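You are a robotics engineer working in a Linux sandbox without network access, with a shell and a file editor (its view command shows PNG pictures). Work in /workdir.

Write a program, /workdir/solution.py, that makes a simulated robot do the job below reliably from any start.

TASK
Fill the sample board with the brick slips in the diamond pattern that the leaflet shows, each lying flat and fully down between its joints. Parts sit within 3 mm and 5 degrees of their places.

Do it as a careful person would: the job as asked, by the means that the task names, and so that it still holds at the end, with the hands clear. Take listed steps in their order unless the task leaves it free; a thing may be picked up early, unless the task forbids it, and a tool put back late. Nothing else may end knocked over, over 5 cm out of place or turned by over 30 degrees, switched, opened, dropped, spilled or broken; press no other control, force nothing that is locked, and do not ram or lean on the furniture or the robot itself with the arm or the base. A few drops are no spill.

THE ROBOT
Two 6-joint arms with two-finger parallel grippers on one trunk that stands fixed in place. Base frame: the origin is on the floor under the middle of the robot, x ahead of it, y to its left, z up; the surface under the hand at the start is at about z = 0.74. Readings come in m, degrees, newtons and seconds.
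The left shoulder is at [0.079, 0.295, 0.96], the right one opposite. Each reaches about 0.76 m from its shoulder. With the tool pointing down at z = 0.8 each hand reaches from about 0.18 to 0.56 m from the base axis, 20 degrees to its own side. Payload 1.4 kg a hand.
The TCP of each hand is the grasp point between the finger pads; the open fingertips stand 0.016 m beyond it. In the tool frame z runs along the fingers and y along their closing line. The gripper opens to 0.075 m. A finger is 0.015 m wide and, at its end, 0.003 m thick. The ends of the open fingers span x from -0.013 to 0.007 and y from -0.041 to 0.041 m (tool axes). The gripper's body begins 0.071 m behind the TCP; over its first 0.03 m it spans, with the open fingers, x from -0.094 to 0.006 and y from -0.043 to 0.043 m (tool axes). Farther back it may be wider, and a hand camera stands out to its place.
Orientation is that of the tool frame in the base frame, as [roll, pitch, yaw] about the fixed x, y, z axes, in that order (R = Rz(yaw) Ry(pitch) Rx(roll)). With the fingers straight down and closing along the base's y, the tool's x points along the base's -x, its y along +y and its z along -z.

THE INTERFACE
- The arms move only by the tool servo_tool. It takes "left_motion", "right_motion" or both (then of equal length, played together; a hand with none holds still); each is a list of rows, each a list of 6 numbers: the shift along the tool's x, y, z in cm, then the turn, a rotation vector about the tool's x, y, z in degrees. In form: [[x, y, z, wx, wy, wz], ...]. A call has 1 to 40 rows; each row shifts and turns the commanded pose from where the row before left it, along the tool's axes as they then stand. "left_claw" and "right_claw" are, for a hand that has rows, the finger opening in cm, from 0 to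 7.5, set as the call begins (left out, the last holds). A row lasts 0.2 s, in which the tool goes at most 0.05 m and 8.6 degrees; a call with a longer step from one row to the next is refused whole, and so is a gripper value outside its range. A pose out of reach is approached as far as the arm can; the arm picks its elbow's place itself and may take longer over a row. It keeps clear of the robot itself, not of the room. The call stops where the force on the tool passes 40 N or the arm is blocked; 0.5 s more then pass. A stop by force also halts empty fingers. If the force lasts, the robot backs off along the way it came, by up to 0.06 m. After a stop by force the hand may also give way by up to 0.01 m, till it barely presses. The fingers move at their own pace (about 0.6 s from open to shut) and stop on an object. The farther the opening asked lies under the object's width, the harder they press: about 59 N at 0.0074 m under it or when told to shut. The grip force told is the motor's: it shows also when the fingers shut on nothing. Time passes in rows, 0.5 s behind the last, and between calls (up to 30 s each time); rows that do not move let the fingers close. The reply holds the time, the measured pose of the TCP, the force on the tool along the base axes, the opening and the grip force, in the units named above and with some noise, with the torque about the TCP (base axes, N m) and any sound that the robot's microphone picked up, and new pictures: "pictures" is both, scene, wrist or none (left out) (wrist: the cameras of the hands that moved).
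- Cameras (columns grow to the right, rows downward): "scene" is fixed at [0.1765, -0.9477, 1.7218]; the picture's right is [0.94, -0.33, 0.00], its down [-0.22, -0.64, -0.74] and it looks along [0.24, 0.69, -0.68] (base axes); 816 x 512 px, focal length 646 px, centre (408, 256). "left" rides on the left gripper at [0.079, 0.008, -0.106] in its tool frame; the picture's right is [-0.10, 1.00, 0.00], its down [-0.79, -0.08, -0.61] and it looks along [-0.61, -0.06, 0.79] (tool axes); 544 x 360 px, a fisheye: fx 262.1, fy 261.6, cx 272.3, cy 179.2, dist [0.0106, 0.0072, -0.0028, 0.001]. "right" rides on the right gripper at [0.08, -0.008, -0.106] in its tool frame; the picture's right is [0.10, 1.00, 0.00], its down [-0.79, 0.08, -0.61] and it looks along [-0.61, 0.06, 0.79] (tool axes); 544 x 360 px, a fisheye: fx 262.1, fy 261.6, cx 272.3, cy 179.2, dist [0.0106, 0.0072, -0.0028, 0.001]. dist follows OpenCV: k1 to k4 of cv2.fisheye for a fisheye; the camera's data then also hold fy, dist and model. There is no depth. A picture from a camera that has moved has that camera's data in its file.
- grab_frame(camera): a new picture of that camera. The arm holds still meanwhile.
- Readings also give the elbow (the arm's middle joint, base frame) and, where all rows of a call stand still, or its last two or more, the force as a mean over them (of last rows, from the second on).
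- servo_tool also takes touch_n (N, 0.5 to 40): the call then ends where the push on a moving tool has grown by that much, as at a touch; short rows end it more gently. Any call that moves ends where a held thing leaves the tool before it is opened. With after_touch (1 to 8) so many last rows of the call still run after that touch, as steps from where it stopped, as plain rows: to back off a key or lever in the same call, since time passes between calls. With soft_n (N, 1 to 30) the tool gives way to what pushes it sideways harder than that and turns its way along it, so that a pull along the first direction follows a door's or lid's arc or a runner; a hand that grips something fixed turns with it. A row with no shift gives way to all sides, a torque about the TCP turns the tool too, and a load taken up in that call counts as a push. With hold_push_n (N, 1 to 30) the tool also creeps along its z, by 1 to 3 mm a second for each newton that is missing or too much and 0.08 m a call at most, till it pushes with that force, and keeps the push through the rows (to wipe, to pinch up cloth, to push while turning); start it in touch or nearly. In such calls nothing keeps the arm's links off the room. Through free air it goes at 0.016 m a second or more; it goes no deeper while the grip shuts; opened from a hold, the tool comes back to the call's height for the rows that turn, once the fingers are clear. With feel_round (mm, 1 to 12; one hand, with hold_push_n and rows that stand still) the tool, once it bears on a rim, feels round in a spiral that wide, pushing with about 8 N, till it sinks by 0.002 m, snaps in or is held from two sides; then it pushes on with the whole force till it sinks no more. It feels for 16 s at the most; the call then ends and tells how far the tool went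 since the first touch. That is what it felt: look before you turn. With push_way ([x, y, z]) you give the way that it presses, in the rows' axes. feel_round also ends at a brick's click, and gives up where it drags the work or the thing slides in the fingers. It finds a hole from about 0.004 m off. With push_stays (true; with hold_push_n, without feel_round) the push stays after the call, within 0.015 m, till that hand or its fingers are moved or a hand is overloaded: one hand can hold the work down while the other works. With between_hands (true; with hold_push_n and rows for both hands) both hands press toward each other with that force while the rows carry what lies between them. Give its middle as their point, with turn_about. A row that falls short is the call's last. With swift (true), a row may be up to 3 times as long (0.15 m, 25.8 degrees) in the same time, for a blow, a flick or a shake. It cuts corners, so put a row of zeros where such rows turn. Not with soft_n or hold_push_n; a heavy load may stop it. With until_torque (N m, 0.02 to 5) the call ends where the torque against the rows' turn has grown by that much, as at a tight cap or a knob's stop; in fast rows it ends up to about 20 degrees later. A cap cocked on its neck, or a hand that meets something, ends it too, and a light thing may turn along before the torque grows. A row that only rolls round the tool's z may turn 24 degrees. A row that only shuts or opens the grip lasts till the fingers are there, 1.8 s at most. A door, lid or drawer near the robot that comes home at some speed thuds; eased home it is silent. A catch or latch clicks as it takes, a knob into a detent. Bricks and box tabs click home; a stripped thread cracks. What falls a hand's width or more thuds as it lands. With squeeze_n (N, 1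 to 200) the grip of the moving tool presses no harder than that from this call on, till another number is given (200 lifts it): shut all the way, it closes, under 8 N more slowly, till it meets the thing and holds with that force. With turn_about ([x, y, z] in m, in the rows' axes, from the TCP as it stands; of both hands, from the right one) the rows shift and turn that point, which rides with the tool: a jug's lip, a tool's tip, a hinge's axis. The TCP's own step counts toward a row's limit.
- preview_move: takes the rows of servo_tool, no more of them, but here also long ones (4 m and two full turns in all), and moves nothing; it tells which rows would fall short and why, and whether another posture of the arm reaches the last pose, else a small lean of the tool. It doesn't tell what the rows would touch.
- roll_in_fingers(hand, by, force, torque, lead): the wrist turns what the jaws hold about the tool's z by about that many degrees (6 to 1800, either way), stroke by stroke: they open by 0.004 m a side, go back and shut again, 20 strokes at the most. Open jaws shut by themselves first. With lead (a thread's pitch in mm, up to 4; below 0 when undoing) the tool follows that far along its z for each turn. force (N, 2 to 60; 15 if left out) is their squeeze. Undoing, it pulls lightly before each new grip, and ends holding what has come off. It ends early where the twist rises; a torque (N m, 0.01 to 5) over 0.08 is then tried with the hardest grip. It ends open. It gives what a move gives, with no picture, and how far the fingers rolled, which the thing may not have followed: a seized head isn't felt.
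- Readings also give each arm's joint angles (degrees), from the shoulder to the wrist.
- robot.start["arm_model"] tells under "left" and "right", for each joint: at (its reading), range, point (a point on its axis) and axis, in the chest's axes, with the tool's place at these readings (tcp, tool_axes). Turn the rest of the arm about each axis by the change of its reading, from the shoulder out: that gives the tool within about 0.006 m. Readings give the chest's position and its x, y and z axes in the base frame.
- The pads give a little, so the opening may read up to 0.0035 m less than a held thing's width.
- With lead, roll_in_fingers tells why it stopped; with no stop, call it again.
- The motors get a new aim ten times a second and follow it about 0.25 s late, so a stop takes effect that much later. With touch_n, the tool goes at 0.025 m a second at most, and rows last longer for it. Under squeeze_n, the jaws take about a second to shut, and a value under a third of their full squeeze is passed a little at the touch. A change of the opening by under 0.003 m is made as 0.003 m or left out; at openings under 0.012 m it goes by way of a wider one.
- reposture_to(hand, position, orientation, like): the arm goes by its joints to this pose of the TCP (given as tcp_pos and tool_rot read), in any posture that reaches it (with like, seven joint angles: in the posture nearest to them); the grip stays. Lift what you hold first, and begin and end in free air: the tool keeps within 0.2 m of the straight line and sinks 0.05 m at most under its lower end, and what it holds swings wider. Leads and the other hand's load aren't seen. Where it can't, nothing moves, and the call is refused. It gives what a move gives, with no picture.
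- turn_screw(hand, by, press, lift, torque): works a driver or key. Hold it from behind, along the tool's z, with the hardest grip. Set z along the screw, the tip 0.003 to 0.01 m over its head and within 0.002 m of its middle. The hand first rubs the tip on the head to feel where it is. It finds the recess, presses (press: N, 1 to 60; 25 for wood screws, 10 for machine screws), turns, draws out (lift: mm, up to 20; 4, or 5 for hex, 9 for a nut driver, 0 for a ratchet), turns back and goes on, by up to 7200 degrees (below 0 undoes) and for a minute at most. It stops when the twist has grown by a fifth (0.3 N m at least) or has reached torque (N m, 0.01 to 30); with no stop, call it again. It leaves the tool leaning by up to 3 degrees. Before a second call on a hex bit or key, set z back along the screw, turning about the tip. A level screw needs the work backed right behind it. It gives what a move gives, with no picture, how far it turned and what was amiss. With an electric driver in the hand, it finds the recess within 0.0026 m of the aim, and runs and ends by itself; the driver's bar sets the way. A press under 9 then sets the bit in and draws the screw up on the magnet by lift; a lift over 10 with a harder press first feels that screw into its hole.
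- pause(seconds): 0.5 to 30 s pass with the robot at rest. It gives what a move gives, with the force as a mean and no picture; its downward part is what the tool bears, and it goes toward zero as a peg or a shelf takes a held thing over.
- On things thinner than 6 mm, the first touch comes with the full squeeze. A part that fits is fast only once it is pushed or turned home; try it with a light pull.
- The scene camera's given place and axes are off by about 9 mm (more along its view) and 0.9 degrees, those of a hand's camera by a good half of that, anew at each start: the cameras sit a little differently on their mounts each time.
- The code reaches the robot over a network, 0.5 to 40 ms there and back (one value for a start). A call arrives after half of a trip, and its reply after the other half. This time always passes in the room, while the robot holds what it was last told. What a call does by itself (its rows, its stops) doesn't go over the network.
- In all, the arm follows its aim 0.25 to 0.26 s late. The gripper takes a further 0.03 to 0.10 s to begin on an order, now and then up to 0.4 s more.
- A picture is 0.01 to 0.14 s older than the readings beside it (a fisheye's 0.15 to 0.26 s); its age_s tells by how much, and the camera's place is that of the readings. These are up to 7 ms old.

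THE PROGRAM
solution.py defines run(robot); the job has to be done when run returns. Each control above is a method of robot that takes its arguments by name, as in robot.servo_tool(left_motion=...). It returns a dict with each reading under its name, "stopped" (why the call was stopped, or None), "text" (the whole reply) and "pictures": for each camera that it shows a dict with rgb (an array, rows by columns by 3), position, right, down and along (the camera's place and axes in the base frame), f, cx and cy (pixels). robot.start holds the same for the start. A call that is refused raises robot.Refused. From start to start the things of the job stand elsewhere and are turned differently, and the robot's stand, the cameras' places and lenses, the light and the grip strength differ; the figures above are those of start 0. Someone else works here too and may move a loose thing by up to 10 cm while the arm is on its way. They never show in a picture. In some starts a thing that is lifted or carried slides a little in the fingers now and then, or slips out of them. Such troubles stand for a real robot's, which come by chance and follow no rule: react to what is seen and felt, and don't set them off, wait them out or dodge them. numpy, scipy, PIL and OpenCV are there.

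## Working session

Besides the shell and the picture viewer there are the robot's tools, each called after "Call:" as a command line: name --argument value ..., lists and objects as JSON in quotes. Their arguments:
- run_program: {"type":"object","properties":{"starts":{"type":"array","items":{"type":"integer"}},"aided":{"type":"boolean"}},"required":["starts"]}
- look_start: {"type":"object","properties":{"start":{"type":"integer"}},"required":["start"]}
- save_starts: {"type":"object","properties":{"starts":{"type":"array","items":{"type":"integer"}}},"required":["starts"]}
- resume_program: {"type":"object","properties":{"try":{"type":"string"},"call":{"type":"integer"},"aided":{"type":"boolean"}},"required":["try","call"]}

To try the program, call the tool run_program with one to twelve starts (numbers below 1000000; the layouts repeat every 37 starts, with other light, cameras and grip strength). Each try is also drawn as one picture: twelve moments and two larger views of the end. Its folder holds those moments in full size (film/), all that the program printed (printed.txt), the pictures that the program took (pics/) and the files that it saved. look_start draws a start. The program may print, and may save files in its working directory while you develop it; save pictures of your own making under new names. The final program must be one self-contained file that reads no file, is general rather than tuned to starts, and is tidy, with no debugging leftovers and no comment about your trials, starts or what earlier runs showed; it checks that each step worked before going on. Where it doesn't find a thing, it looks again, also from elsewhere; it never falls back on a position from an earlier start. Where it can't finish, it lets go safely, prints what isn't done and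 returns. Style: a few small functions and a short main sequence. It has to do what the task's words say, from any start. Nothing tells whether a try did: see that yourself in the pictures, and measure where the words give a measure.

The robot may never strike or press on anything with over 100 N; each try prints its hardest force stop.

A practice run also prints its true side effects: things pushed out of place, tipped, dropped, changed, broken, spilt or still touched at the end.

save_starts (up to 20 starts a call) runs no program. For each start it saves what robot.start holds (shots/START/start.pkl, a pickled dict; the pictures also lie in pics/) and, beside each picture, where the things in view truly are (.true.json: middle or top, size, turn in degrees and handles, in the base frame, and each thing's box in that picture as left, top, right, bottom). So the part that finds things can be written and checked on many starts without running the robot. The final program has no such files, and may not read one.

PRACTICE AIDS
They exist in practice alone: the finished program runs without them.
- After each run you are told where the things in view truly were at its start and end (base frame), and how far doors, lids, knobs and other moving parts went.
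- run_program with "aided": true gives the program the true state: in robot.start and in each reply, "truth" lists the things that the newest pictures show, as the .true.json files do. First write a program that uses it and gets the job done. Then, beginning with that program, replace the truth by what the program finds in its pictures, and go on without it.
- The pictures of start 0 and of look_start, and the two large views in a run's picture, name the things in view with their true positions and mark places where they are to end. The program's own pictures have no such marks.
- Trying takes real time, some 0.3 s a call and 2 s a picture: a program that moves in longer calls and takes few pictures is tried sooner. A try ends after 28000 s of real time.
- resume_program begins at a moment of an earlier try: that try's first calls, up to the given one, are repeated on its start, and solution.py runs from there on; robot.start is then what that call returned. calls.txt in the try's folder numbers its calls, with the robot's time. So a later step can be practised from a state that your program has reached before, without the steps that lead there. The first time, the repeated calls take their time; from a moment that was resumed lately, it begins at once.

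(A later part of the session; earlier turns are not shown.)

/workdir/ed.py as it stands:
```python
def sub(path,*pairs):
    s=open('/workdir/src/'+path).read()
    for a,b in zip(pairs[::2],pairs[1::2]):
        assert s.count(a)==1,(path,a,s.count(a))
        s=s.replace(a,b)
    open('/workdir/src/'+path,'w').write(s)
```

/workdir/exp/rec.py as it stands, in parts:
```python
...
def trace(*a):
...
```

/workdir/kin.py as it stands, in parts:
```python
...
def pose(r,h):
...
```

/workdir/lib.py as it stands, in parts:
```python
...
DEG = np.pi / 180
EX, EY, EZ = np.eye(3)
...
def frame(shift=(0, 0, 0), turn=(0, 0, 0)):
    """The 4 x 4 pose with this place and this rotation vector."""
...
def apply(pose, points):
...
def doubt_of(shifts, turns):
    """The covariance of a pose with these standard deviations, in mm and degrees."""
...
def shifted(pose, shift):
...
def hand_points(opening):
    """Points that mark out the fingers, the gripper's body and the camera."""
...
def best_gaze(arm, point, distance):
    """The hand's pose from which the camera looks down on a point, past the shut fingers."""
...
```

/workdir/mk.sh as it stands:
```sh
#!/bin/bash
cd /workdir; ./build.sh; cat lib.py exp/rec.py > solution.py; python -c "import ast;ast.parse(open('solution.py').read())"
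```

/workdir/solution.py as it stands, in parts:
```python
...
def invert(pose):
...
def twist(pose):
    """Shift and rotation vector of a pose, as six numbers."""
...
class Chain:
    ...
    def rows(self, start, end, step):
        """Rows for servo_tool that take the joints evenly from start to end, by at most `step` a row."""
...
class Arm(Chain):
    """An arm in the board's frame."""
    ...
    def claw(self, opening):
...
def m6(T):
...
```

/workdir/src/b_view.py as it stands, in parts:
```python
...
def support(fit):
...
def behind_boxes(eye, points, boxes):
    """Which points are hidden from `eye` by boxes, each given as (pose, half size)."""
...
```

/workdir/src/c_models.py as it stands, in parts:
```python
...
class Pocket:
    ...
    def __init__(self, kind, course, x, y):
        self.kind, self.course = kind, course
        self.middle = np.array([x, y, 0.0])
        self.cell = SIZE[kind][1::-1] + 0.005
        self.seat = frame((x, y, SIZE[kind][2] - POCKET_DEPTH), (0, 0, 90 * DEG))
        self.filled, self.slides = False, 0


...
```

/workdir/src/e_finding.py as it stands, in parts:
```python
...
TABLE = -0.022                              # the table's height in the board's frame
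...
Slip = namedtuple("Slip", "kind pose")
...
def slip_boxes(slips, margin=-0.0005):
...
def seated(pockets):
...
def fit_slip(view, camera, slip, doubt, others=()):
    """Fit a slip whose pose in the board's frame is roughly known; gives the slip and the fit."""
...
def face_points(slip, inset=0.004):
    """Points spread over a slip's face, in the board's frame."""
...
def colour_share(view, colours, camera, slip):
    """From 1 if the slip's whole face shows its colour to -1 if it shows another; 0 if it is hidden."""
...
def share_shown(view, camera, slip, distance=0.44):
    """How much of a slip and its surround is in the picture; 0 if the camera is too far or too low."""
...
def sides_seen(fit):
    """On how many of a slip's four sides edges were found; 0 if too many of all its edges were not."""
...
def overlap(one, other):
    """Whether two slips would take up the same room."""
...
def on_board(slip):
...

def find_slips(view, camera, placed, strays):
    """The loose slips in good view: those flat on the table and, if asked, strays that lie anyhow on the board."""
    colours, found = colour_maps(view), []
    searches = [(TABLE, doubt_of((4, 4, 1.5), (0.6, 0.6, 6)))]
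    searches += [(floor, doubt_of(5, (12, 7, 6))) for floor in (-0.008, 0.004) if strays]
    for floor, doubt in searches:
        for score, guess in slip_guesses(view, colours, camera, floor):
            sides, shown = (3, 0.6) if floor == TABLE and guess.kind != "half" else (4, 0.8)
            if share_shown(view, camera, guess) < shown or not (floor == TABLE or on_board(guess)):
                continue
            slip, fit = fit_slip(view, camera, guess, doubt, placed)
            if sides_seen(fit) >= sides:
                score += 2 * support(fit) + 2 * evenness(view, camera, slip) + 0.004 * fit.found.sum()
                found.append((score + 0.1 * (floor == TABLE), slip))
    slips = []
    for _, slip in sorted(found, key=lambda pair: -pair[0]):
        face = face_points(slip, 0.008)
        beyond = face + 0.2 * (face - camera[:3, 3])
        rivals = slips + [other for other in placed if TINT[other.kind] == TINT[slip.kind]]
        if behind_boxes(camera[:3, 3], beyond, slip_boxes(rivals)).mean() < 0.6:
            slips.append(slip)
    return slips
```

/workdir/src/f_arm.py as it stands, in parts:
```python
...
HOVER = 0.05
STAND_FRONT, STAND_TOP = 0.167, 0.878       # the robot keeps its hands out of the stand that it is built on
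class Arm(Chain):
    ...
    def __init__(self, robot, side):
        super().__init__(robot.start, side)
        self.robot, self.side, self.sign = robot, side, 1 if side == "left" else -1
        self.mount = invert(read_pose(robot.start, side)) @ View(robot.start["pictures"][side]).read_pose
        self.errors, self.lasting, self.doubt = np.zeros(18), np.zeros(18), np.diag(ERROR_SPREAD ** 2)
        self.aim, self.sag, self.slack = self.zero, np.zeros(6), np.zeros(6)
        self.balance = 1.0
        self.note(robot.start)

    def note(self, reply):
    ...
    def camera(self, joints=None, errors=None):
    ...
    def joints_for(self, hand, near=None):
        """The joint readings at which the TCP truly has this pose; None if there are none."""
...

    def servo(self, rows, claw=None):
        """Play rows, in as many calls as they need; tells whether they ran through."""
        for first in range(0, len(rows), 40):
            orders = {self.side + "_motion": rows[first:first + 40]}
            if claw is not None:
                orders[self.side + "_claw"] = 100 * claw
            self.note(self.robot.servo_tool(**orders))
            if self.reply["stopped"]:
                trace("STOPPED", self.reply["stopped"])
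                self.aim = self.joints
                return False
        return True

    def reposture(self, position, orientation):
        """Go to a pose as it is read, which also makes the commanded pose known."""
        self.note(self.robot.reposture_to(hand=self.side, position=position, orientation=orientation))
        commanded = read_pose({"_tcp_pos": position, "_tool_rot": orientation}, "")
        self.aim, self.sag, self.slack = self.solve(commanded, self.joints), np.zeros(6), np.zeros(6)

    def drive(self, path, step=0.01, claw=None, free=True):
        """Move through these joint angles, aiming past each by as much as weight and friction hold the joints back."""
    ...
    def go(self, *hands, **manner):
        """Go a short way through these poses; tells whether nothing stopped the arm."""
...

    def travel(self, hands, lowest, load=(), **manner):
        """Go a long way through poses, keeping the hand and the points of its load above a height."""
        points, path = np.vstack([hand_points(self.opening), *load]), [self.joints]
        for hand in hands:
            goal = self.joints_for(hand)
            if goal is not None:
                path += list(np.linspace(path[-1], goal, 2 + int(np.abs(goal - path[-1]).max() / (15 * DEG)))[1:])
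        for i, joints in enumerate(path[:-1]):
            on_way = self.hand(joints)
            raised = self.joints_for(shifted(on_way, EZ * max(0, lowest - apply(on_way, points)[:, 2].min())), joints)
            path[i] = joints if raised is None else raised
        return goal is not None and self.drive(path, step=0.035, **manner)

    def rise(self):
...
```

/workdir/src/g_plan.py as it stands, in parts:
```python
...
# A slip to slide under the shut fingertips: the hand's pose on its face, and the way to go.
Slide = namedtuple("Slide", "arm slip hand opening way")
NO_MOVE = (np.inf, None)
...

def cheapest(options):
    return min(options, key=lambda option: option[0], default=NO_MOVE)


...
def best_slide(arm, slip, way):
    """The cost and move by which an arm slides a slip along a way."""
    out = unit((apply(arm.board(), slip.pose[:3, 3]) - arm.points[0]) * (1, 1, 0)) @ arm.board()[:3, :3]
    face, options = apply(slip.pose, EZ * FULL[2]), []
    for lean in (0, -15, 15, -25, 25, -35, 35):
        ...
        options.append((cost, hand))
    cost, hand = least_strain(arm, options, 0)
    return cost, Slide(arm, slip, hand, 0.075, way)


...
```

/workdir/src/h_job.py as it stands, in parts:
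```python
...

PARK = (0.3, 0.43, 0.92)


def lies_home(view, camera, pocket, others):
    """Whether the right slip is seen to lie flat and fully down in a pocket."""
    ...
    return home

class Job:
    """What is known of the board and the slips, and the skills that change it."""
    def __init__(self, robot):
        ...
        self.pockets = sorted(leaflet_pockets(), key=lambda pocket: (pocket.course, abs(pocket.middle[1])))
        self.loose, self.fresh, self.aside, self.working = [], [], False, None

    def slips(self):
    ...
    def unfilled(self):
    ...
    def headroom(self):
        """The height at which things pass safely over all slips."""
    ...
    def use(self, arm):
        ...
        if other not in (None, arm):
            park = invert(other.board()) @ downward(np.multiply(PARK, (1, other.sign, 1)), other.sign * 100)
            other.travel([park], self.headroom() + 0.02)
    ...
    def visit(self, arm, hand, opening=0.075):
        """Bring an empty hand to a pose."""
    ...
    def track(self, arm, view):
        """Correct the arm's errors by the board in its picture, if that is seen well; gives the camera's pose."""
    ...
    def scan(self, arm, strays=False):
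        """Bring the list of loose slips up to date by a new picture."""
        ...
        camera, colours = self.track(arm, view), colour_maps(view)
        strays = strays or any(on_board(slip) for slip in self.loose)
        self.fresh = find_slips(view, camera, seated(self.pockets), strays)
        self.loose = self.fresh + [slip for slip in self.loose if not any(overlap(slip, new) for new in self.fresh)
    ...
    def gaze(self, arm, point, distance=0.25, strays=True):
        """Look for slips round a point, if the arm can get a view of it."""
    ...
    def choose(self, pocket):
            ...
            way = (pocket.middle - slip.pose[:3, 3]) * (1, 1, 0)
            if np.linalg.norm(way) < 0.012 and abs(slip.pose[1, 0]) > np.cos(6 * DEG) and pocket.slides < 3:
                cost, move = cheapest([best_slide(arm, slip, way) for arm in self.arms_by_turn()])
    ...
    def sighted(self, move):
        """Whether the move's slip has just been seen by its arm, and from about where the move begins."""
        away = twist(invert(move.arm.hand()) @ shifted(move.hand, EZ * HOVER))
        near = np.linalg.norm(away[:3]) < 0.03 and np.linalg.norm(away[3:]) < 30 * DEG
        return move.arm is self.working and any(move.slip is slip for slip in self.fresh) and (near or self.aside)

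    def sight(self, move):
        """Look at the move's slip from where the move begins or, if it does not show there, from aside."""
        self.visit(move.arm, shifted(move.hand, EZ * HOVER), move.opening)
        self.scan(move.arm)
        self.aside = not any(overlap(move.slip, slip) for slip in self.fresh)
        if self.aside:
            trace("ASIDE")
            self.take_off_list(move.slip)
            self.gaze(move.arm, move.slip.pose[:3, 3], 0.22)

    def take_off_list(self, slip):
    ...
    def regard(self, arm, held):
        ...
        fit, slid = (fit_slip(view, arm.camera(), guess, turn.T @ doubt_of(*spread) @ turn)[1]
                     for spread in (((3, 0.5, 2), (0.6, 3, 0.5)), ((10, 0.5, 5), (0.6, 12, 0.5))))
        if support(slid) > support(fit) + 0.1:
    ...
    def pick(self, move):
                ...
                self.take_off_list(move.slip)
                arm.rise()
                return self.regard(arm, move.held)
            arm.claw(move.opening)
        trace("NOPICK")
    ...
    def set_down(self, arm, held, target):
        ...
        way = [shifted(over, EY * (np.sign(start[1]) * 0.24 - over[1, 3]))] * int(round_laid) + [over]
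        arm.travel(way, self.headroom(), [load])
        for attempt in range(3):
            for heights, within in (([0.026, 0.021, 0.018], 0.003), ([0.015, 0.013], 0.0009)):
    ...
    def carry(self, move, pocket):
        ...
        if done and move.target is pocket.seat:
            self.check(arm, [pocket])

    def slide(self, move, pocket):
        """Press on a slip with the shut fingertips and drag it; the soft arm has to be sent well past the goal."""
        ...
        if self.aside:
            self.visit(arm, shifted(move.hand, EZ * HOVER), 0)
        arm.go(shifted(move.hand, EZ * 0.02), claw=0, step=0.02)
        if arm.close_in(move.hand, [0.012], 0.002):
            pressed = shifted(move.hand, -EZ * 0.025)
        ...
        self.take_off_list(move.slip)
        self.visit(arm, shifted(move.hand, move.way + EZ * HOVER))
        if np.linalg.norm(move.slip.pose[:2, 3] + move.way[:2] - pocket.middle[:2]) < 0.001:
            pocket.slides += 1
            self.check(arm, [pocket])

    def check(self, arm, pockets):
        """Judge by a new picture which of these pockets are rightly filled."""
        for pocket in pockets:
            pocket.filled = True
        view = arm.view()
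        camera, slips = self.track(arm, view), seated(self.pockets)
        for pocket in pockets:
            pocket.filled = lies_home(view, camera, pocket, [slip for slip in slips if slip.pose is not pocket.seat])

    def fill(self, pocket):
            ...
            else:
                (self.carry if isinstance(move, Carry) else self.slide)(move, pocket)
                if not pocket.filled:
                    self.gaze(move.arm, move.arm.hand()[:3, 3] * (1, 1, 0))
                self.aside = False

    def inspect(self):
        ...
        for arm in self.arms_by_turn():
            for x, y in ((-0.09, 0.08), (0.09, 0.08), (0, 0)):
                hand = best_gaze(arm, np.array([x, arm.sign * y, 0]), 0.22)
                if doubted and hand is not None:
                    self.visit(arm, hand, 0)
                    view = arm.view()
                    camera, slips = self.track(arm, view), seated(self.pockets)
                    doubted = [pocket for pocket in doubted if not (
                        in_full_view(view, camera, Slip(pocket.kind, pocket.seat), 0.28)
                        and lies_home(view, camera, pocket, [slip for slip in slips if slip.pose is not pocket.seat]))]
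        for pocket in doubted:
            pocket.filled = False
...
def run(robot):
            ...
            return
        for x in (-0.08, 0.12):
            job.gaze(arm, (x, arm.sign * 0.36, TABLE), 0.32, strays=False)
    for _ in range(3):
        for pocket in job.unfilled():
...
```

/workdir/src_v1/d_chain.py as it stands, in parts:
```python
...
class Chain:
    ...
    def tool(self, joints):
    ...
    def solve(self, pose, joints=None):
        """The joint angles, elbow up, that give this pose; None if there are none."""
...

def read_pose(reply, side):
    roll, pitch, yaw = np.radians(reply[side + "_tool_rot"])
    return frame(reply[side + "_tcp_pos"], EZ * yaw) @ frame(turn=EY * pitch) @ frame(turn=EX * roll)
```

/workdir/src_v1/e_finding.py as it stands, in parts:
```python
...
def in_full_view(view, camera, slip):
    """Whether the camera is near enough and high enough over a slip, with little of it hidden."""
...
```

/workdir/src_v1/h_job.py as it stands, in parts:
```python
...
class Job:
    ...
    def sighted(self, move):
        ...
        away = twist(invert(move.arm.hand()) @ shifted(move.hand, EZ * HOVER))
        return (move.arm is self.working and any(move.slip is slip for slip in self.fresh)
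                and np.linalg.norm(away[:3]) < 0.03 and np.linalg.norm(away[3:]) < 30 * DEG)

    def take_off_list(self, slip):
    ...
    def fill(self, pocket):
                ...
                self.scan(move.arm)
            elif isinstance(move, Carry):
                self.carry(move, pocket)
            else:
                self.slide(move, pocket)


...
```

```bash
cd /workdir && python - <<'E'
from ed import sub
sub('e_finding.py',
'''            sides, shown = (3, 0.6) if floor == TABLE and guess.kind != "half" else (4, 0.8)
''','''            sides, shown = (3, 0.6) if floor == TABLE and (guess.kind != "half" or score > 1.35) else (4, 0.8)
''',
'''        if behind_boxes(camera[:3, 3], beyond, slip_boxes(rivals)).mean() < 0.6:
            slips.append(slip)
''','''        hidden = behind_boxes(camera[:3, 3], beyond, slip_boxes(rivals)).mean()
        if hidden < 0.6 and not any(overlap(slip, other) for other in slips):
            slips.append(slip)
''',
'''def find_slips(view''','''def lies_home(view, camera, pocket, slips):
    """Whether the right slip is seen to lie flat and fully down in a pocket."""
    home, others = Slip(pocket.kind, pocket.seat), [slip for slip in slips if slip.pose is not pocket.seat]
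    (slip, fit), (tipped, tipped_fit) = (fit_slip(view, camera, home, doubt, others)
                                         for doubt in (doubt_of(0.5, 0.4), doubt_of(4, (8, 5, 3))))
    if support(tipped_fit) > support(fit) + 0.04:
        slip, fit = tipped, tipped_fit
    off = face_points(slip, 0) - face_points(home, 0)
    trace("CHECK", pocket.kind, pocket.course, pocket.middle[1], sides_seen(fit), support(fit), fit is tipped_fit, np.abs(off[:, :2]).max() * 1000, off[:, 2].max() * 1000)
    return sides_seen(fit) == 4 and np.abs(off[:, :2]).max() < 0.003 and off[:, 2].max() < 0.0045


def find_slips(view''')
sub('f_arm.py',
'''        self.balance = 1.0
''','''        self.balance, self.in_step = 1.0, True
''',
'''            self.note(self.robot.servo_tool(**orders))
            if self.reply["stopped"]:
                trace("STOPPED", self.reply["stopped"])
                self.aim = self.joints
                return False
        return True

    def reposture(self, position, orientation):
        """Go to a pose as it is read, which also makes the commanded pose known."""
        self.note(self.robot.reposture_to(hand=self.side, position=position, orientation=orientation))
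        commanded = read_pose({"_tcp_pos": position, "_tool_rot": orientation}, "")
        self.aim, self.sag, self.slack = self.solve(commanded, self.joints), np.zeros(6), np.zeros(6)
''','''            if not self.call(self.robot.servo_tool, **orders):
                return False
        return True

    def reposture(self, position, orientation, **posture):
        """Go to a pose as it is read, which also makes the commanded pose known."""
        if self.call(self.robot.reposture_to, hand=self.side, position=position, orientation=orientation, **posture):
            aim = self.solve(pose_at(position, orientation), self.joints)
            self.aim, self.in_step = self.joints if aim is None else aim, aim is not None

    def get_in_step(self):
        """After a move that fell short, the commanded pose is only roughly known: command the present one."""
        if not self.in_step:
            self.reposture(*(self.reply[self.side + key] for key in ("_tcp_pos", "_tool_rot")),
                           like=self.reply[self.side + "_joint angles"])
''',
'''    def servo(self, rows, claw=None):''','''    def call(self, control, **orders):
        """Make a move; tells whether it ran through."""
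        try:
            self.note(control(**orders))
            done = not self.reply["stopped"] and "out of reach" not in self.reply["text"]
        except self.robot.Refused as refusal:
            trace("REFUSED", refusal)
            done = False
        if not done:
            trace("STOPPED", self.reply["stopped"], [line for line in self.reply["text"].split("\\n") if "of reach" in line])
            self.aim, self.in_step = self.joints, False
        return done

    def servo(self, rows, claw=None):''',
'''        points, path = np.vstack([hand_points(self.opening), *load]), [self.joints]
        for hand in hands:
            goal = self.joints_for(hand)
            if goal is not None:
                path += list(np.linspace(path[-1], goal, 2 + int(np.abs(goal - path[-1]).max() / (15 * DEG)))[1:])
        for i, joints in enumerate(path[:-1]):
            on_way = self.hand(joints)
            raised = self.joints_for(shifted(on_way, EZ * max(0, lowest - apply(on_way, points)[:, 2].min())), joints)
            path[i] = joints if raised is None else raised
        return goal is not None and self.drive(path, step=0.035, **manner)
''','''        self.get_in_step()
        points, path = np.vstack([hand_points(self.opening), *load]), [self.joints]
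        for hand in hands:
            goal = self.joints_for(hand)
            if goal is not None:
                path += list(np.linspace(path[-1], goal, 2 + int(np.abs(goal - path[-1]).max() / (12 * DEG)))[1:])
        path[:-1] = [self.cleared(joints, points, lowest) for joints in path[:-1]]
        return goal is not None and self.drive(path, step=0.035, **manner)
''',
'''    def travel(self, hands''','''    def cleared(self, joints, points, lowest):
        """These joint angles, changed so that points of the hand stay above a height and in front of the stand."""
        hand, read = self.hand(joints), apply(self.tool(joints), hand_points(self.opening))
        up = max(0, lowest - apply(hand, points)[:, 2].min())
        ahead = max([0, *(STAND_FRONT + 0.006 - read[read[:, 2] + up < STAND_TOP + 0.006, 0])])
        moved = self.joints_for(shifted(hand, (ahead, 0, up)), joints)
        return np.clip(joints if moved is None else moved, *(self.limits + [[3 * DEG], [-3 * DEG]]))

    def travel(self, hands''')
sub('d_chain.py','''def read_pose(reply, side):
    roll, pitch, yaw = np.radians(reply[side + "_tool_rot"])
    return frame(reply[side + "_tcp_pos"], EZ * yaw) @ frame(turn=EY * pitch) @ frame(turn=EX * roll)
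''','''def pose_at(position, orientation):
    roll, pitch, yaw = np.radians(orientation)
    return frame(position, EZ * yaw) @ frame(turn=EY * pitch) @ frame(turn=EX * roll)


def read_pose(reply, side):
    return pose_at(reply[side + "_tcp_pos"], reply[side + "_tool_rot"])
''')
sub('g_plan.py','return cost, Slide(arm, slip, hand, 0.075, way)','return cost, Slide(arm, slip, hand, way)',
 'Slide = namedtuple("Slide", "arm slip hand opening way")','Slide = namedtuple("Slide", "arm slip hand way")')
s=open('src/h_job.py').read()
a=s.index('def lies_home');b=s.index('class Job')
open('src/h_job.py','w').write(s[:a]+s[b:])
E
grep -n "reposture" src/*.py
```

```text
src/f_arm.py:132:    def reposture(self, position, orientation, **posture):
src/f_arm.py:134:        if self.call(self.robot.reposture_to, hand=self.side, position=position, orientation=orientation, **posture):
src/f_arm.py:141:            self.reposture(*(self.reply[self.side + key] for key in ("_tcp_pos", "_tool_rot")),
src/h_job.py:288:        arm.reposture([PARK[0], arm.sign * PARK[1], PARK[2]], [180, 0, arm.sign * 100])
```

```bash
cd /workdir && python - <<'E'
from ed import sub
sub('f_arm.py',
'''        """Make a move; tells whether it ran through."""
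        try:
            self.note(control(**orders))
            done = not self.reply["stopped"] and "out of reach" not in self.reply["text"]
        except self.robot.Refused as refusal:
            trace("REFUSED", refusal)
            done = False
        if not done:
            trace("STOPPED", self.reply["stopped"], [line for line in self.reply["text"].split("\\n") if "of reach" in line])
            self.aim, self.in_step = self.joints, False
        return done
''','''        """Make a move; tells whether it ran through."""
        try:
            self.note(control(**orders))
        except self.robot.Refused as refusal:
            print("A move was refused:", refusal)
            return False
        if self.reply["stopped"] or "out of reach" in self.reply["text"]:
            trace("STOPPED", self.reply["stopped"], [line for line in self.reply["text"].split("\\n") if "of reach" in line])
            self.in_step = False
        return not self.reply["stopped"]
''',
'''            if not self.call(self.robot.servo_tool, **orders):
                return False
''','''            if not self.call(self.robot.servo_tool, **orders):
                self.aim = self.joints
                return False
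''',
'''            aim = self.solve(pose_at(position, orientation), self.joints)
            self.aim, self.in_step = self.joints if aim is None else aim, aim is not None
''','''            self.aim, self.in_step = self.solve(pose_at(position, orientation), self.joints), True
            self.sag, self.slack = self.aim - self.joints, np.zeros(6)
''',
'''        return goal is not None and self.drive(path, step=0.035, **manner)
''','''        done = goal is not None and self.drive(path, step=0.035, **manner)
        self.get_in_step()
        return done
''')
sub('e_finding.py','''    (slip, fit), (tipped''','''    if share_shown(view, camera, home, 0.28) < 0.7:
        return False
    (slip, fit), (tipped''')
sub('h_job.py','PARK = (0.3, 0.43, 0.92)','PARK, PARK_YAW = (0.24, 0.55, 0.95), 150',
'other.sign * 100)','other.sign * PARK_YAW)','arm.sign * 100])','arm.sign * PARK_YAW])',
'''        strays = strays or any(on_board(slip) for slip in self.loose)
''','''        for pocket in self.unfilled():
            home = Slip(pocket.kind, pocket.seat)
            if colour_share(view, colours, camera, home) > 0.6 and lies_home(view, camera, pocket, seated(self.pockets)):
                pocket.filled = True
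                self.loose = [slip for slip in self.loose if not overlap(slip, home)]
        strays = strays or any(on_board(slip) for slip in self.loose)
''',
'''        """Whether the move's slip has just been seen by its arm, and from about where the move begins."""
''','''        """Whether the move's slip has just been seen by its arm and, if possible, from where the move begins."""
''',
'''        self.visit(move.arm, shifted(move.hand, EZ * HOVER), move.opening)
        self.scan(move.arm)
        self.aside = not any(overlap(move.slip, slip) for slip in self.fresh)
''','''        if isinstance(move, Carry):
            self.visit(move.arm, shifted(move.hand, EZ * HOVER), move.opening)
            self.scan(move.arm)
        self.aside = isinstance(move, Slide) or not any(overlap(move.slip, slip) for slip in self.fresh)
''',
'(((3, 0.5, 2), (0.6, 3, 0.5)), ((10, 0.5, 5), (0.6, 12, 0.5)))','(((3, 1, 1.5), (3, 2, 1)), ((10, 1, 5), (3, 12, 1)))',
'''        arm.travel(way, self.headroom(), [load])
''','''        if not arm.travel(way, self.headroom(), [load]):
            return False
''',
'''            self.check(arm, [pocket])

    def slide''','''            pocket.filled = True
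            pocket.filled = pocket in self.confirm(arm, [pocket])

    def slide''',
'''        if self.aside:
            self.visit(arm, shifted(move.hand, EZ * HOVER), 0)
        arm.go(shifted(move.hand, EZ * 0.02), claw=0, step=0.02)
''','''        self.visit(arm, shifted(move.hand, EZ * HOVER), 0)
        arm.go(shifted(move.hand, EZ * 0.02), step=0.02)
''',
'''        self.visit(arm, shifted(move.hand, move.way + EZ * HOVER))
        if np.linalg.norm(move.slip.pose[:2, 3] + move.way[:2] - pocket.middle[:2]) < 0.001:
            pocket.slides += 1
            self.check(arm, [pocket])

    def check(self, arm, pockets):
        """Judge by a new picture which of these pockets are rightly filled."""
        for pocket in pockets:
            pocket.filled = True
        view = arm.view()
        camera, slips = self.track(arm, view), seated(self.pockets)
        for pocket in pockets:
            pocket.filled = lies_home(view, camera, pocket, [slip for slip in slips if slip.pose is not pocket.seat])
''','''        pocket.nudges += np.linalg.norm(move.way) < NUDGE

    def confirm(self, arm, pockets):
        """Those of the pockets that a new picture shows to be rightly filled."""
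        view = arm.view()
        camera = self.track(arm, view)
        return [pocket for pocket in pockets if lies_home(view, camera, pocket, seated(self.pockets))]

    def count(self, kind):
        return sum(slip.kind == kind for slip in self.slips())

    def make(self, move, pocket):
        """Make a move; unless it filled the pocket, look back along its way till the slip is found again."""
        count = self.count(pocket.kind)
        (self.carry if isinstance(move, Carry) else self.slide)(move, pocket)
        self.take_off_list(move.slip)
        start, end = move.slip.pose[:2, 3], move.arm.hand()[:2, 3]
        for share, distance in ((1, 0.24), (0.65, 0.27), (0.3, 0.25), (0, 0.3)):
            if self.count(pocket.kind) < count:
                self.gaze(move.arm, (*(start + share * (end - start)), 0), distance)
        self.aside = False
''',
'''        arm.rise()
        self.take_off_list(move.slip)
''','''        arm.rise()
''',
'''np.linalg.norm(way) < 0.012 and abs(slip.pose[1, 0]) > np.cos(6 * DEG) and pocket.slides < 3''','''np.linalg.norm(way) < NUDGE and abs(slip.pose[1, 0]) > np.cos(6 * DEG) and pocket.nudges < 3''',
'''                (self.carry if isinstance(move, Carry) else self.slide)(move, pocket)
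                if not pocket.filled:
                    self.gaze(move.arm, move.arm.hand()[:3, 3] * (1, 1, 0))
                self.aside = False
''','''                self.make(move, pocket)
''',
'''            for x, y in ((-0.09, 0.08), (0.09, 0.08), (0, 0)):
                hand = best_gaze(arm, np.array([x, arm.sign * y, 0]), 0.22)
                if doubted and hand is not None:
                    self.visit(arm, hand, 0)
                    view = arm.view()
                    camera, slips = self.track(arm, view), seated(self.pockets)
                    doubted = [pocket for pocket in doubted if not (
                        in_full_view(view, camera, Slip(pocket.kind, pocket.seat), 0.28)
                        and lies_home(view, camera, pocket, [slip for slip in slips if slip.pose is not pocket.seat]))]
''','''            for pocket in [pocket for pocket in doubted if arm.sign * pocket.middle[1] > -0.06]:
                hand = best_gaze(arm, pocket.middle, 0.22) if pocket in doubted else None
                if hand is not None:
                    self.visit(arm, hand, 0)
                    passed = self.confirm(arm, doubted)
                    doubted = [other for other in doubted if other not in passed]
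''',
'''        for x in (-0.08, 0.12):
            job.gaze(arm, (x, arm.sign * 0.36, TABLE), 0.32, strays=False)
''','''        for x in (-0.1, 0.02, 0.14):
            job.gaze(arm, (x, arm.sign * 0.39, TABLE), 0.33, strays=False)
''',
'PARK_YAW = (0.24, 0.55, 0.95), 150','PARK_YAW = (0.24, 0.55, 0.95), 150\nNUDGE = 0.012                               # a slip this near its pocket is slid into it')
sub('c_models.py','self.filled, self.slides = False, 0','self.filled, self.nudges = False, 0')
E
./mk.sh; python ev4.py 012_start19 012_start4
```

```text
FN 012_start19 223 grey [-126.6 -281.5  -12.     0.     0.   -86.9] dist 0.19
FN 012_start19 314 grey [ -45.2 -445.3  -12.     0.     0.    59.1] dist 0.39
FP 012_start19 316 half [-134.6 -391.4  -10.6    0.2   -0.2 -102.6]
FN 012_start19 316 red [-141.3 -416.5  -12.     0.     0.  -100.9] dist 0.42
FN 012_start19 397 yellow [-139.9  272.5  -12.     0.     0.   -79.9] dist 0.20
FN 012_start19 397 red [-136.2  411.5  -12.     0.     0.  -102.9] dist 0.25
281 5 1 [-0.2 -0.1 -0.5] [2.  2.2 1.2]
```

```bash
cd /workdir && python - <<'E'
from ed import sub
sub('h_job.py',
'''        self.loose, self.fresh, self.aside, self.working = [], [], False, None
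''','''        # The loose slips, those in the last picture, and those that don't show from where the hand starts for them.
        self.loose, self.fresh, self.hidden = [], [], []
        self.working = None
''',
'''        away = twist(invert(move.arm.hand()) @ shifted(move.hand, EZ * HOVER))
        near = np.linalg.norm(away[:3]) < 0.03 and np.linalg.norm(away[3:]) < 30 * DEG
        return move.arm is self.working and any(move.slip is slip for slip in self.fresh) and (near or self.aside)
''','''        return (move.arm is self.working and any(move.slip is slip for slip in self.fresh)
                and (isinstance(move, Slide) or at_start(move) or any(overlap(move.slip, slip) for slip in self.hidden)))
''',
'''        self.aside = isinstance(move, Slide) or not any(overlap(move.slip, slip) for slip in self.fresh)
        if self.aside:
            trace("ASIDE")
            self.take_off_list(move.slip)
            self.gaze(move.arm, move.slip.pose[:3, 3], 0.22)
''','''            if any(overlap(move.slip, slip) for slip in self.fresh):
                return
            self.hidden.append(move.slip)
        trace("ASIDE")
        self.take_off_list(move.slip)
        self.gaze(move.arm, move.slip.pose[:3, 3], 0.22)
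''',
'''        if self.aside:
            self.visit(arm, shifted(move.hand, EZ * HOVER), move.opening)
''','''        if not at_start(move):
            self.visit(arm, shifted(move.hand, EZ * HOVER), move.opening)
''',
'''        self.aside = False
''','')
sub('g_plan.py','def cheapest(options):','''def at_start(move):
    """Whether the hand is about where the move begins."""
    away = twist(invert(move.arm.hand()) @ shifted(move.hand, EZ * HOVER))
    return np.linalg.norm(away[:3]) < 0.03 and np.linalg.norm(away[3:]) < 30 * DEG


def cheapest(options):''')
E
cat > exp/drop.py <<'E'

_rng=np.random.default_rng(SEED);_travel=Arm.travel;_servo=Arm.servo;_D=dict(on=False,n=0,last=False)
def _tv(self,hands,lowest,load=(),**k):
    _D['on']=bool(len(load)) and _D['n']<NDROP and _rng.random()<(.4 if _D['last'] else PDROP)
    if len(load):_D['last']=_D['on']
    return _travel(self,hands,lowest,load,**k)
def _sv(self,rows,claw=None):
    if not _D['on']:return _servo(self,rows,claw)
    _D['on']=False;_D['n']+=1
    P=[self.hand()]
    for r in rows:P.append(P[-1]@frame(np.array(r[:3])/100,np.radians(r[3:])))
    want=_rng.uniform(.1,.24);k=[i for i,p in enumerate(P) if abs(p[1,3])<want]
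    k=max(2,min(len(rows)-3,k[0] if k else len(rows)-4))
    _servo(self,rows[:k]);trace('DROP',m6(self.hand())[:3]);_servo(self,rows[k:k+1],.075)
    self.aim=self.joints;self.in_step=False
    return False
Arm.travel=_tv;Arm.servo=_sv
_carry=Job.carry
def _cr(self,move,pocket):
    _sd=self.set_down
    def sd(arm,held,target):
        ok=_sd(arm,held,target)
        if not ok and arm.opening>.07:arm.rise();arm.claw(0)
        return ok
    self.set_down=sd
    try:_carry(self,move,pocket)
    finally:del self.set_down
Job.carry=_cr
E
cat > mkd.sh <<'E'
#!/bin/bash
cd /workdir; ./mk.sh; echo "SEED,NDROP,PDROP=$1,$2,$3" >> solution.py; cat exp/drop.py >> solution.py
E
chmod +x mkd.sh; ./mk.sh
```

```text
(no output)
```

Call:
run_program --starts '[7,10,11]' --aided true

```text
start 7: the program ran to its end; ended at 1369 s after 581 calls; force stops 0; side effects: none; picture: runs/013_start7/film.png
truly, at the start (base frame, m): red brick slip middle [0.504, -0.213, 0.75], turned -105.0 degrees; yellow brick slip middle [0.297, 0.458, 0.75], turned -81.0 degrees; red brick slip middle [0.184, -0.353, 0.75], turned -107.0 degrees; red half slip middle [0.472, -0.36, 0.75], turned -72.0 degrees; grey brick slip middle [0.283, 0.325, 0.75], turned -97.0 degrees; grey brick slip middle [0.297, -0.2, 0.75], turned -85.0 degrees; red half slip middle [0.543, 0.354, 0.75], turned -94.0 degrees; grey brick slip middle [0.28, -0.359, 0.75], turned -92.0 degrees; grey brick slip middle [0.377, -0.197, 0.75], turned -88.0 degrees; red half slip middle [0.363, -0.313, 0.75], turned -92.0 degrees; grey brick slip middle [0.442, 0.303, 0.75], turned -86.0 degrees; grey brick slip middle [0.198, -0.211, 0.75], turned -84.0 degrees; red half slip middle [0.431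, 0.406, 0.75], turned -105.0 degrees; red brick slip middle [0.36, 0.331, 0.75], turned -92.0 degrees; yellow brick slip middle [0.198, 0.301, 0.75], turned -80.0 degrees; red brick slip middle [0.182, 0.474, 0.75], turned -68.0 degrees
truly, at the end (base frame, m): red brick slip middle [0.445, -0.06, 0.762], turned 90.0 degrees; yellow brick slip middle [0.444, 0.051, 0.762], turned -90.0 degrees; red brick slip middle [0.205, -0.06, 0.762], turned -90.0 degrees; red half slip middle [0.385, -0.088, 0.762], turned 90.0 degrees; grey brick slip middle [0.385, 0.105, 0.762], turned -90.0 degrees; grey brick slip middle [0.325, 0.16, 0.762], turned -90.0 degrees; red half slip middle [0.385, 0.187, 0.762], turned 90.0 degrees; grey brick slip middle [0.264, -0.004, 0.762], turned 90.0 degrees; grey brick slip middle [0.325, -0.059, 0.762], turned 90.0 degrees; red half slip middle [0.265, 0.187, 0.762], turned -90.0 degrees; grey brick slip middle [0.384, -0.005, 0.762], turned -90.0 degrees; grey brick slip middle [0.265, 0.106, 0.762], turned 90.0 degrees; red half slip middle [0.265, -0.087, 0.762], turned 91.0 degrees; red brick slip middle [0.445, 0.16, 0.762], turned -90.0 degrees; yellow brick slip middle [0.204, 0.051, 0.762], turned -90.0 degrees; red brick slip middle [0.182, 0.474, 0.75], turned -68.0 degrees
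Not done: no red slip lies at y = 0.110 m in course 5.

start 10: the program ran to its end; ended at 1150 s after 531 calls; force stops 0; side effects: none; picture: runs/013_start10/film.png
truly, at the start (base frame, m): red brick slip middle [0.688, -0.213, 0.75], turned -73.0 degrees; yellow brick slip middle [0.448, 0.475, 0.75], turned -97.0 degrees; red brick slip middle [0.333, -0.364, 0.75], turned -98.0 degrees; red half slip middle [0.639, -0.341, 0.75], turned -106.0 degrees; grey brick slip middle [0.435, 0.323, 0.75], turned -108.0 degrees; grey brick slip middle [0.449, -0.223, 0.75], turned -89.0 degrees; red half slip middle [0.596, 0.467, 0.75], turned -89.0 degrees; grey brick slip middle [0.435, -0.353, 0.75], turned -105.0 degrees; grey brick slip middle [0.554, -0.218, 0.75], turned -79.0 degrees; red half slip middle [0.532, -0.371, 0.75], turned 134.0 degrees; grey brick slip middle [0.608, 0.301, 0.75], turned -96.0 degrees; grey brick slip middle [0.362, -0.219, 0.75], turned -88.0 degrees; red half slip middle [0.524, 0.457, 0.75], turned -92.0 degrees; red brick slip middle [0.526, 0.305, 0.75], turned -79.0 degrees; yellow brick slip middle [0.322, 0.306, 0.75], turned -102.0 degrees; red brick slip middle [0.33, 0.48, 0.75], turned -68.0 degrees
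truly, at the end (base frame, m): red brick slip middle [0.354, 0.159, 0.762], turned 90.0 degrees; yellow brick slip middle [0.595, 0.05, 0.762], turned 90.0 degrees; red brick slip middle [0.596, -0.059, 0.762], turned -90.0 degrees; red half slip middle [0.416, -0.087, 0.762], turned -90.0 degrees; grey brick slip middle [0.536, 0.105, 0.762], turned 90.0 degrees; grey brick slip middle [0.475, -0.06, 0.762], turned 90.0 degrees; red half slip middle [0.416, 0.187, 0.762], turned -90.0 degrees; grey brick slip middle [0.416, -0.004, 0.762], turned 90.0 degrees; grey brick slip middle [0.536, -0.004, 0.762], turned 90.0 degrees; red half slip middle [0.535, -0.088, 0.762], turned -91.0 degrees; grey brick slip middle [0.475, 0.16, 0.762], turned -91.0 degrees; grey brick slip middle [0.415, 0.105, 0.762], turned -90.0 degrees; red half slip middle [0.536, 0.187, 0.762], turned -90.0 degrees; red brick slip middle [0.596, 0.16, 0.762], turned 90.0 degrees; yellow brick slip middle [0.354, 0.051, 0.762], turned -90.0 degrees; red brick slip middle [0.355, -0.06, 0.762], turned -90.0 degrees

start 11: the program ran to its end; ended at 722 s after 414 calls; force stops 0; side effects: none; picture: runs/013_start11/film.png
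truly, at the start (base frame, m): red brick slip middle [0.575, -0.353, 0.75], turned -106.0 degrees; yellow brick slip middle [0.393, 0.297, 0.75], turned -76.0 degrees; red brick slip middle [0.298, -0.519, 0.75], turned -76.0 degrees; red half slip middle [0.639, -0.468, 0.75], turned -101.0 degrees; grey brick slip middle [0.395, 0.16, 0.75], turned -91.0 degrees; grey brick slip middle [0.385, -0.369, 0.75], turned -89.0 degrees; red half slip middle [0.679, 0.264, 0.75], turned -96.0 degrees; grey brick slip middle [0.39, -0.547, 0.75], turned -95.0 degrees; grey brick slip middle [0.472, -0.353, 0.75], turned -86.0 degrees; red half slip middle [0.507, -0.475, 0.75], turned -63.0 degrees; grey brick slip middle [0.564, 0.141, 0.75], turned 8.0 degrees; grey brick slip middle [0.275, -0.355, 0.75], turned -99.0 degrees; red half slip middle [0.573, 0.264, 0.75], turned -102.0 degrees; red brick slip middle [0.471, 0.181, 0.75], turned -90.0 degrees; yellow brick slip middle [0.312, 0.166, 0.75], turned -86.0 degrees; red brick slip middle [0.285, 0.295, 0.75], turned -113.0 degrees
truly, at the end (base frame, m): red brick slip middle [0.546, -0.21, 0.762], turned -90.0 degrees; yellow brick slip middle [0.305, -0.1, 0.762], turned -90.0 degrees; red brick slip middle [0.306, -0.21, 0.762], turned -90.0 degrees; red half slip middle [0.366, -0.238, 0.762], turned -90.0 degrees; grey brick slip middle [0.424, 0.009, 0.762], turned -90.0 degrees; grey brick slip middle [0.425, -0.21, 0.762], turned -90.0 degrees; red half slip middle [0.366, 0.038, 0.762], turned -90.0 degrees; grey brick slip middle [0.485, -0.044, 0.762], turned 90.0 degrees; grey brick slip middle [0.486, -0.155, 0.762], turned -90.0 degrees; red half slip middle [0.486, -0.237, 0.762], turned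 -90.0 degrees; grey brick slip middle [0.366, -0.046, 0.762], turned -90.0 degrees; grey brick slip middle [0.366, -0.154, 0.762], turned 90.0 degrees; red half slip middle [0.485, 0.037, 0.762], turned 90.0 degrees; red brick slip middle [0.546, 0.009, 0.762], turned -90.0 degrees; yellow brick slip middle [0.546, -0.1, 0.762], turned -90.0 degrees; red brick slip middle [0.304, 0.009, 0.762], turned -90.0 degrees
```

```bash
cd /workdir; cat > tr.sh <<'E'
#!/bin/bash
grep -v "^ *[0-9]* \(  go\|board\|width\|setting\|held\)" /workdir/runs/$1/trace.txt | sed 's/array//g; s/  */ /g' | awk -v a=${2:-0} -v b=${3:-9999} '$1>=a && $1<=b' | cut -c1-${4:-150}
E
cat > odd.sh <<'E'
#!/bin/bash
for r in "$@"; do echo "== $r"; /workdir/tr.sh $r 0 9999 170 | awk '/STOPPED|GONE|NOPICK|NOSETTING|SEARCH|ASIDE|DOUBTED|INSPECT|nudge|Slide|DROP|cpu|True, .[lr]|inf/ || (/DOWN/ && ($3>3 || $4>0))'; done
E
chmod +x tr.sh odd.sh; ./odd.sh 013_start7 013_start10 013_start11
```

```text
== 013_start7
257 CHOSE grey 3 3.587 ('Slide', False, 'right', ([-128.2, -259.6, -14.3, 0.1, -0.7, 96.1]))
257 ASIDE
259 CHOSE grey 3 3.587 ('Slide', False, 'right', ([-126.9, -261.7, -11.9, 0. , -0. , 96.1]))
335 CHOSE yellow 4 6.958 ('Slide', False, 'left', ([-127.7, 251.4, -12.1, 0. , 0.7, 99.6]))
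335 ASIDE
338 CHOSE yellow 4 6.958 ('Slide', False, 'left', ([-130.6, 254.6, -10.2, 0.1, 0. , 99.5]))
369 CHOSE red 4 6.087 ('Slide', False, 'right', ([-140.8, -402.3, -13.5, 0.2, 0.1, 73.1]))
369 ASIDE
372 CHOSE red 4 6.224 ('Slide', False, 'right', ([-142.9, -401. , -12.2, 0. , 0. , 73.4]))
401 CHOSE red 4 inf None
401 SEARCH
438 CHOSE red 4 inf None
438 INSPECT
453 CHOSE red 4 inf None
453 SEARCH
490 CHOSE red 4 inf None
490 INSPECT
503 DOUBTED half 3 0.138
506 CHOSE nudge 0.000 [ 0.1 0.5 -0. ]
513 CHOSE nudge 0.000 [-0. -0.3 -0. ]
520 CHOSE nudge 0.000 [ 1.1 0.5 -0. ]
527 CHOSE red 4 inf None
527 SEARCH
564 CHOSE red 4 inf None
564 INSPECT
575 DOUBTED half 3 -0.137
578 DOUBTED half 3 0.138
582 cpu 302.270
== 013_start10
 74 DOWN 3.088 0
323 ASIDE
394 CHOSE red 4 7.705 ('Slide', False, 'right', ([ 210.1, -264.6, -15. , -0.4, 0.4, 107.5]))
394 ASIDE
397 CHOSE red 4 7.982 ('Slide', False, 'right', ([ 213.2, -263.6, -12.4, -0.4, -0.4, 107.3]))
406 CHOSE red 4 6.576 ('Slide', False, 'right', ([ 208.8, -266.4, -12.6, -0.1, -0. , 107.4]))
416 CHOSE red 4 6.297 ('Slide', False, 'right', ([ 204.4, -270.5, -12.5, -0.1, -0.1, 107.3]))
425 CHOSE red 4 6.297 ('Slide', False, 'right', ([ 195.5, -273.9, -13.1, -0.1, -0.3, 107.2]))
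436 CHOSE red 4 6.297 ('Slide', False, 'right', ([ 187.7, -273.9, -13.1, -0.1, -0.1, 107. ]))
444 CHOSE red 4 6.011 ('Slide', False, 'right', ([ 182. , -272.5, -13.5, -0. , -0.3, 107.2]))
453 CHOSE red 4 5.897 ('Slide', False, 'right', ([ 178.8, -273.8, -12.7, -0.2, -0.2, 106.5]))
461 CHOSE red 4 5.389 ('Slide', False, 'right', ([ 167.1, -276.7, -13.4, -0.1, -0.3, 107.7]))
469 CHOSE red 4 5.038 ('Slide', False, 'right', ([ 163.2, -276. , -13.3, -0.2, -0.3, 108. ]))
476 CHOSE red 4 4.960 ('Slide', False, 'right', ([ 162.3, -275.1, -12.2, -0.3, -0.3, 108.1]))
492 NOPICK
520 INSPECT
532 cpu 189.021
== 013_start11
403 INSPECT
415 cpu 71.728
```

```bash
cd /workdir && awk '$1>=397 && $1<=426' runs/013_start10/trace.txt | grep "  go\|scan" | cut -c1-150; ./tr.sh 013_start7 490 582 | grep "half 3"; awk '$1>=338 && $1<=348' runs/013_start7/trace.txt | grep "  go\|scan" | cut -c1-150;
```

```text
397 scan 1 [('red', 213, -264, -12, 0, 0, 107)]
399   go [ 0.   0.6  3.2  0.  -0.  -0. ] [0.3, 0.1, 0.2]
400   go [-1.3 -1.1 -2.9 -0.1  0.1  0.1] [-4.1, -0.8, 0.3]
401   go [ 1.3  0.9  0.9 -0.1 -0.   0.2] [-3.7, -0.8, 0.7]
403   go [10.3  2.1  7.   0.3 -1.7 -0. ] [2.2, 0.4, -0.4]
404   go [ 1.6 -0.   0.7 -0.1 -0.2 -0.1] [-1.2, 0.5, -1.7]
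406 scan 1 [('red', 209, -266, -13, 0, 0, 107)]
408   go [ 1.2  0.6  1.9  0.4 -0.4 -0.2] [0.1, 0.5, 1.3]
409   go [-1.3  0.3 -3.2  0.1  0.4 -0.2] [-2.0, -0.1, 0.9]
410   go [ 1.  -0.5  4.1 -0.1 -0.   0.1] [-1.9, 0.0, -1.7]
411   go [ 0.6 -0.1  1.6  0.  -0.1  0.2] [3.1, 1.5, -0.6]
413   go [11.4  2.7  7.2  0.6 -2.4  0.1] [2.4, 0.5, -0.1]
414   go [ 0.8  0.1 -1.1  0.1 -0.3  0.1] [0.4, 0.1, -1.2]
416 scan 1 [('red', 204, -270, -13, 0, 0, 107)]
418   go [ 0.4 -0.1  2.6  0.3 -0.2  0.1] [-1.0, -0.4, 0.8]
419   go [-2.4  0.  -5.  -0.   0.9 -0. ] [-1.3, -0.3, 1.8]
420   go [ 0.4  1.2  2.2  0.1 -0.2 -0.1] [0.3, -0.6, -1.2]
422   go [12.6 -0.9  7.1  0.  -1.9 -0.1] [1.1, -0.7, 0.5]
423   go [ 6.  -0.4  3.7  0.2 -0.8 -0.1] [-0.1, 0.3, -2.7]
425 scan 1 [('red', 196, -274, -13, 0, 0, 107)]
498 CHECK half 3 0.138 4 0.955 True 0.480 4.508
503 CHECK half 3 -0.137 4 0.769 False 0.111 0.211
503 DOUBTED half 3 0.138
506 CHECK half 3 0.138 4 0.955 True 0.817 5.647
513 CHECK half 3 0.138 4 0.977 True 0.480 5.126
520 CHECK half 3 0.138 4 0.955 True 0.660 5.576
527 CHECK half 3 0.138 4 0.932 False 0.207 0.278
570 CHECK half 3 0.138 3 1.000 False 0.462 0.033
572 CHECK half 3 -0.137 4 0.932 True 0.861 5.505
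575 CHECK half 3 0.138 4 0.932 True 0.162 5.119
575 DOUBTED half 3 -0.137
578 CHECK half 3 -0.137 4 0.977 True 1.438 4.306
578 DOUBTED half 3 0.138
581 CHECK half 3 0.138 4 0.932 False 0.217 0.252
338 scan 3 [('yellow', -131, 255, -10, 0, 0, 99)]
340   go [ 0.3  0.1  1.2  0.4 -0.2  0.2] [0.9, 0.7, 0.6]
341   go [ 0.3 -0.1 -0.6 -0.1 -0.1  0.2] [0.9, -0.6, 0.0]
342   go [-40.1  -1.6  23.4  -0.4  10.3  -0.5] [-3.7, 0.2, 6.6]
343   go [-2.1 -0.6 -3.6 -0.   0.2 -0.1] [0.7, 0.7, -1.5]
345 scan 3 [('yellow', -72, 252, -10, 0, 0, 99)]
347 scan 3 [('yellow', -72, 253, -11, 0, 0, 99)]
348   go [-0.6 -1.2 -0.  -0.2 -0.2 -0. ] [-0.4, -0.1, 0.6]
```

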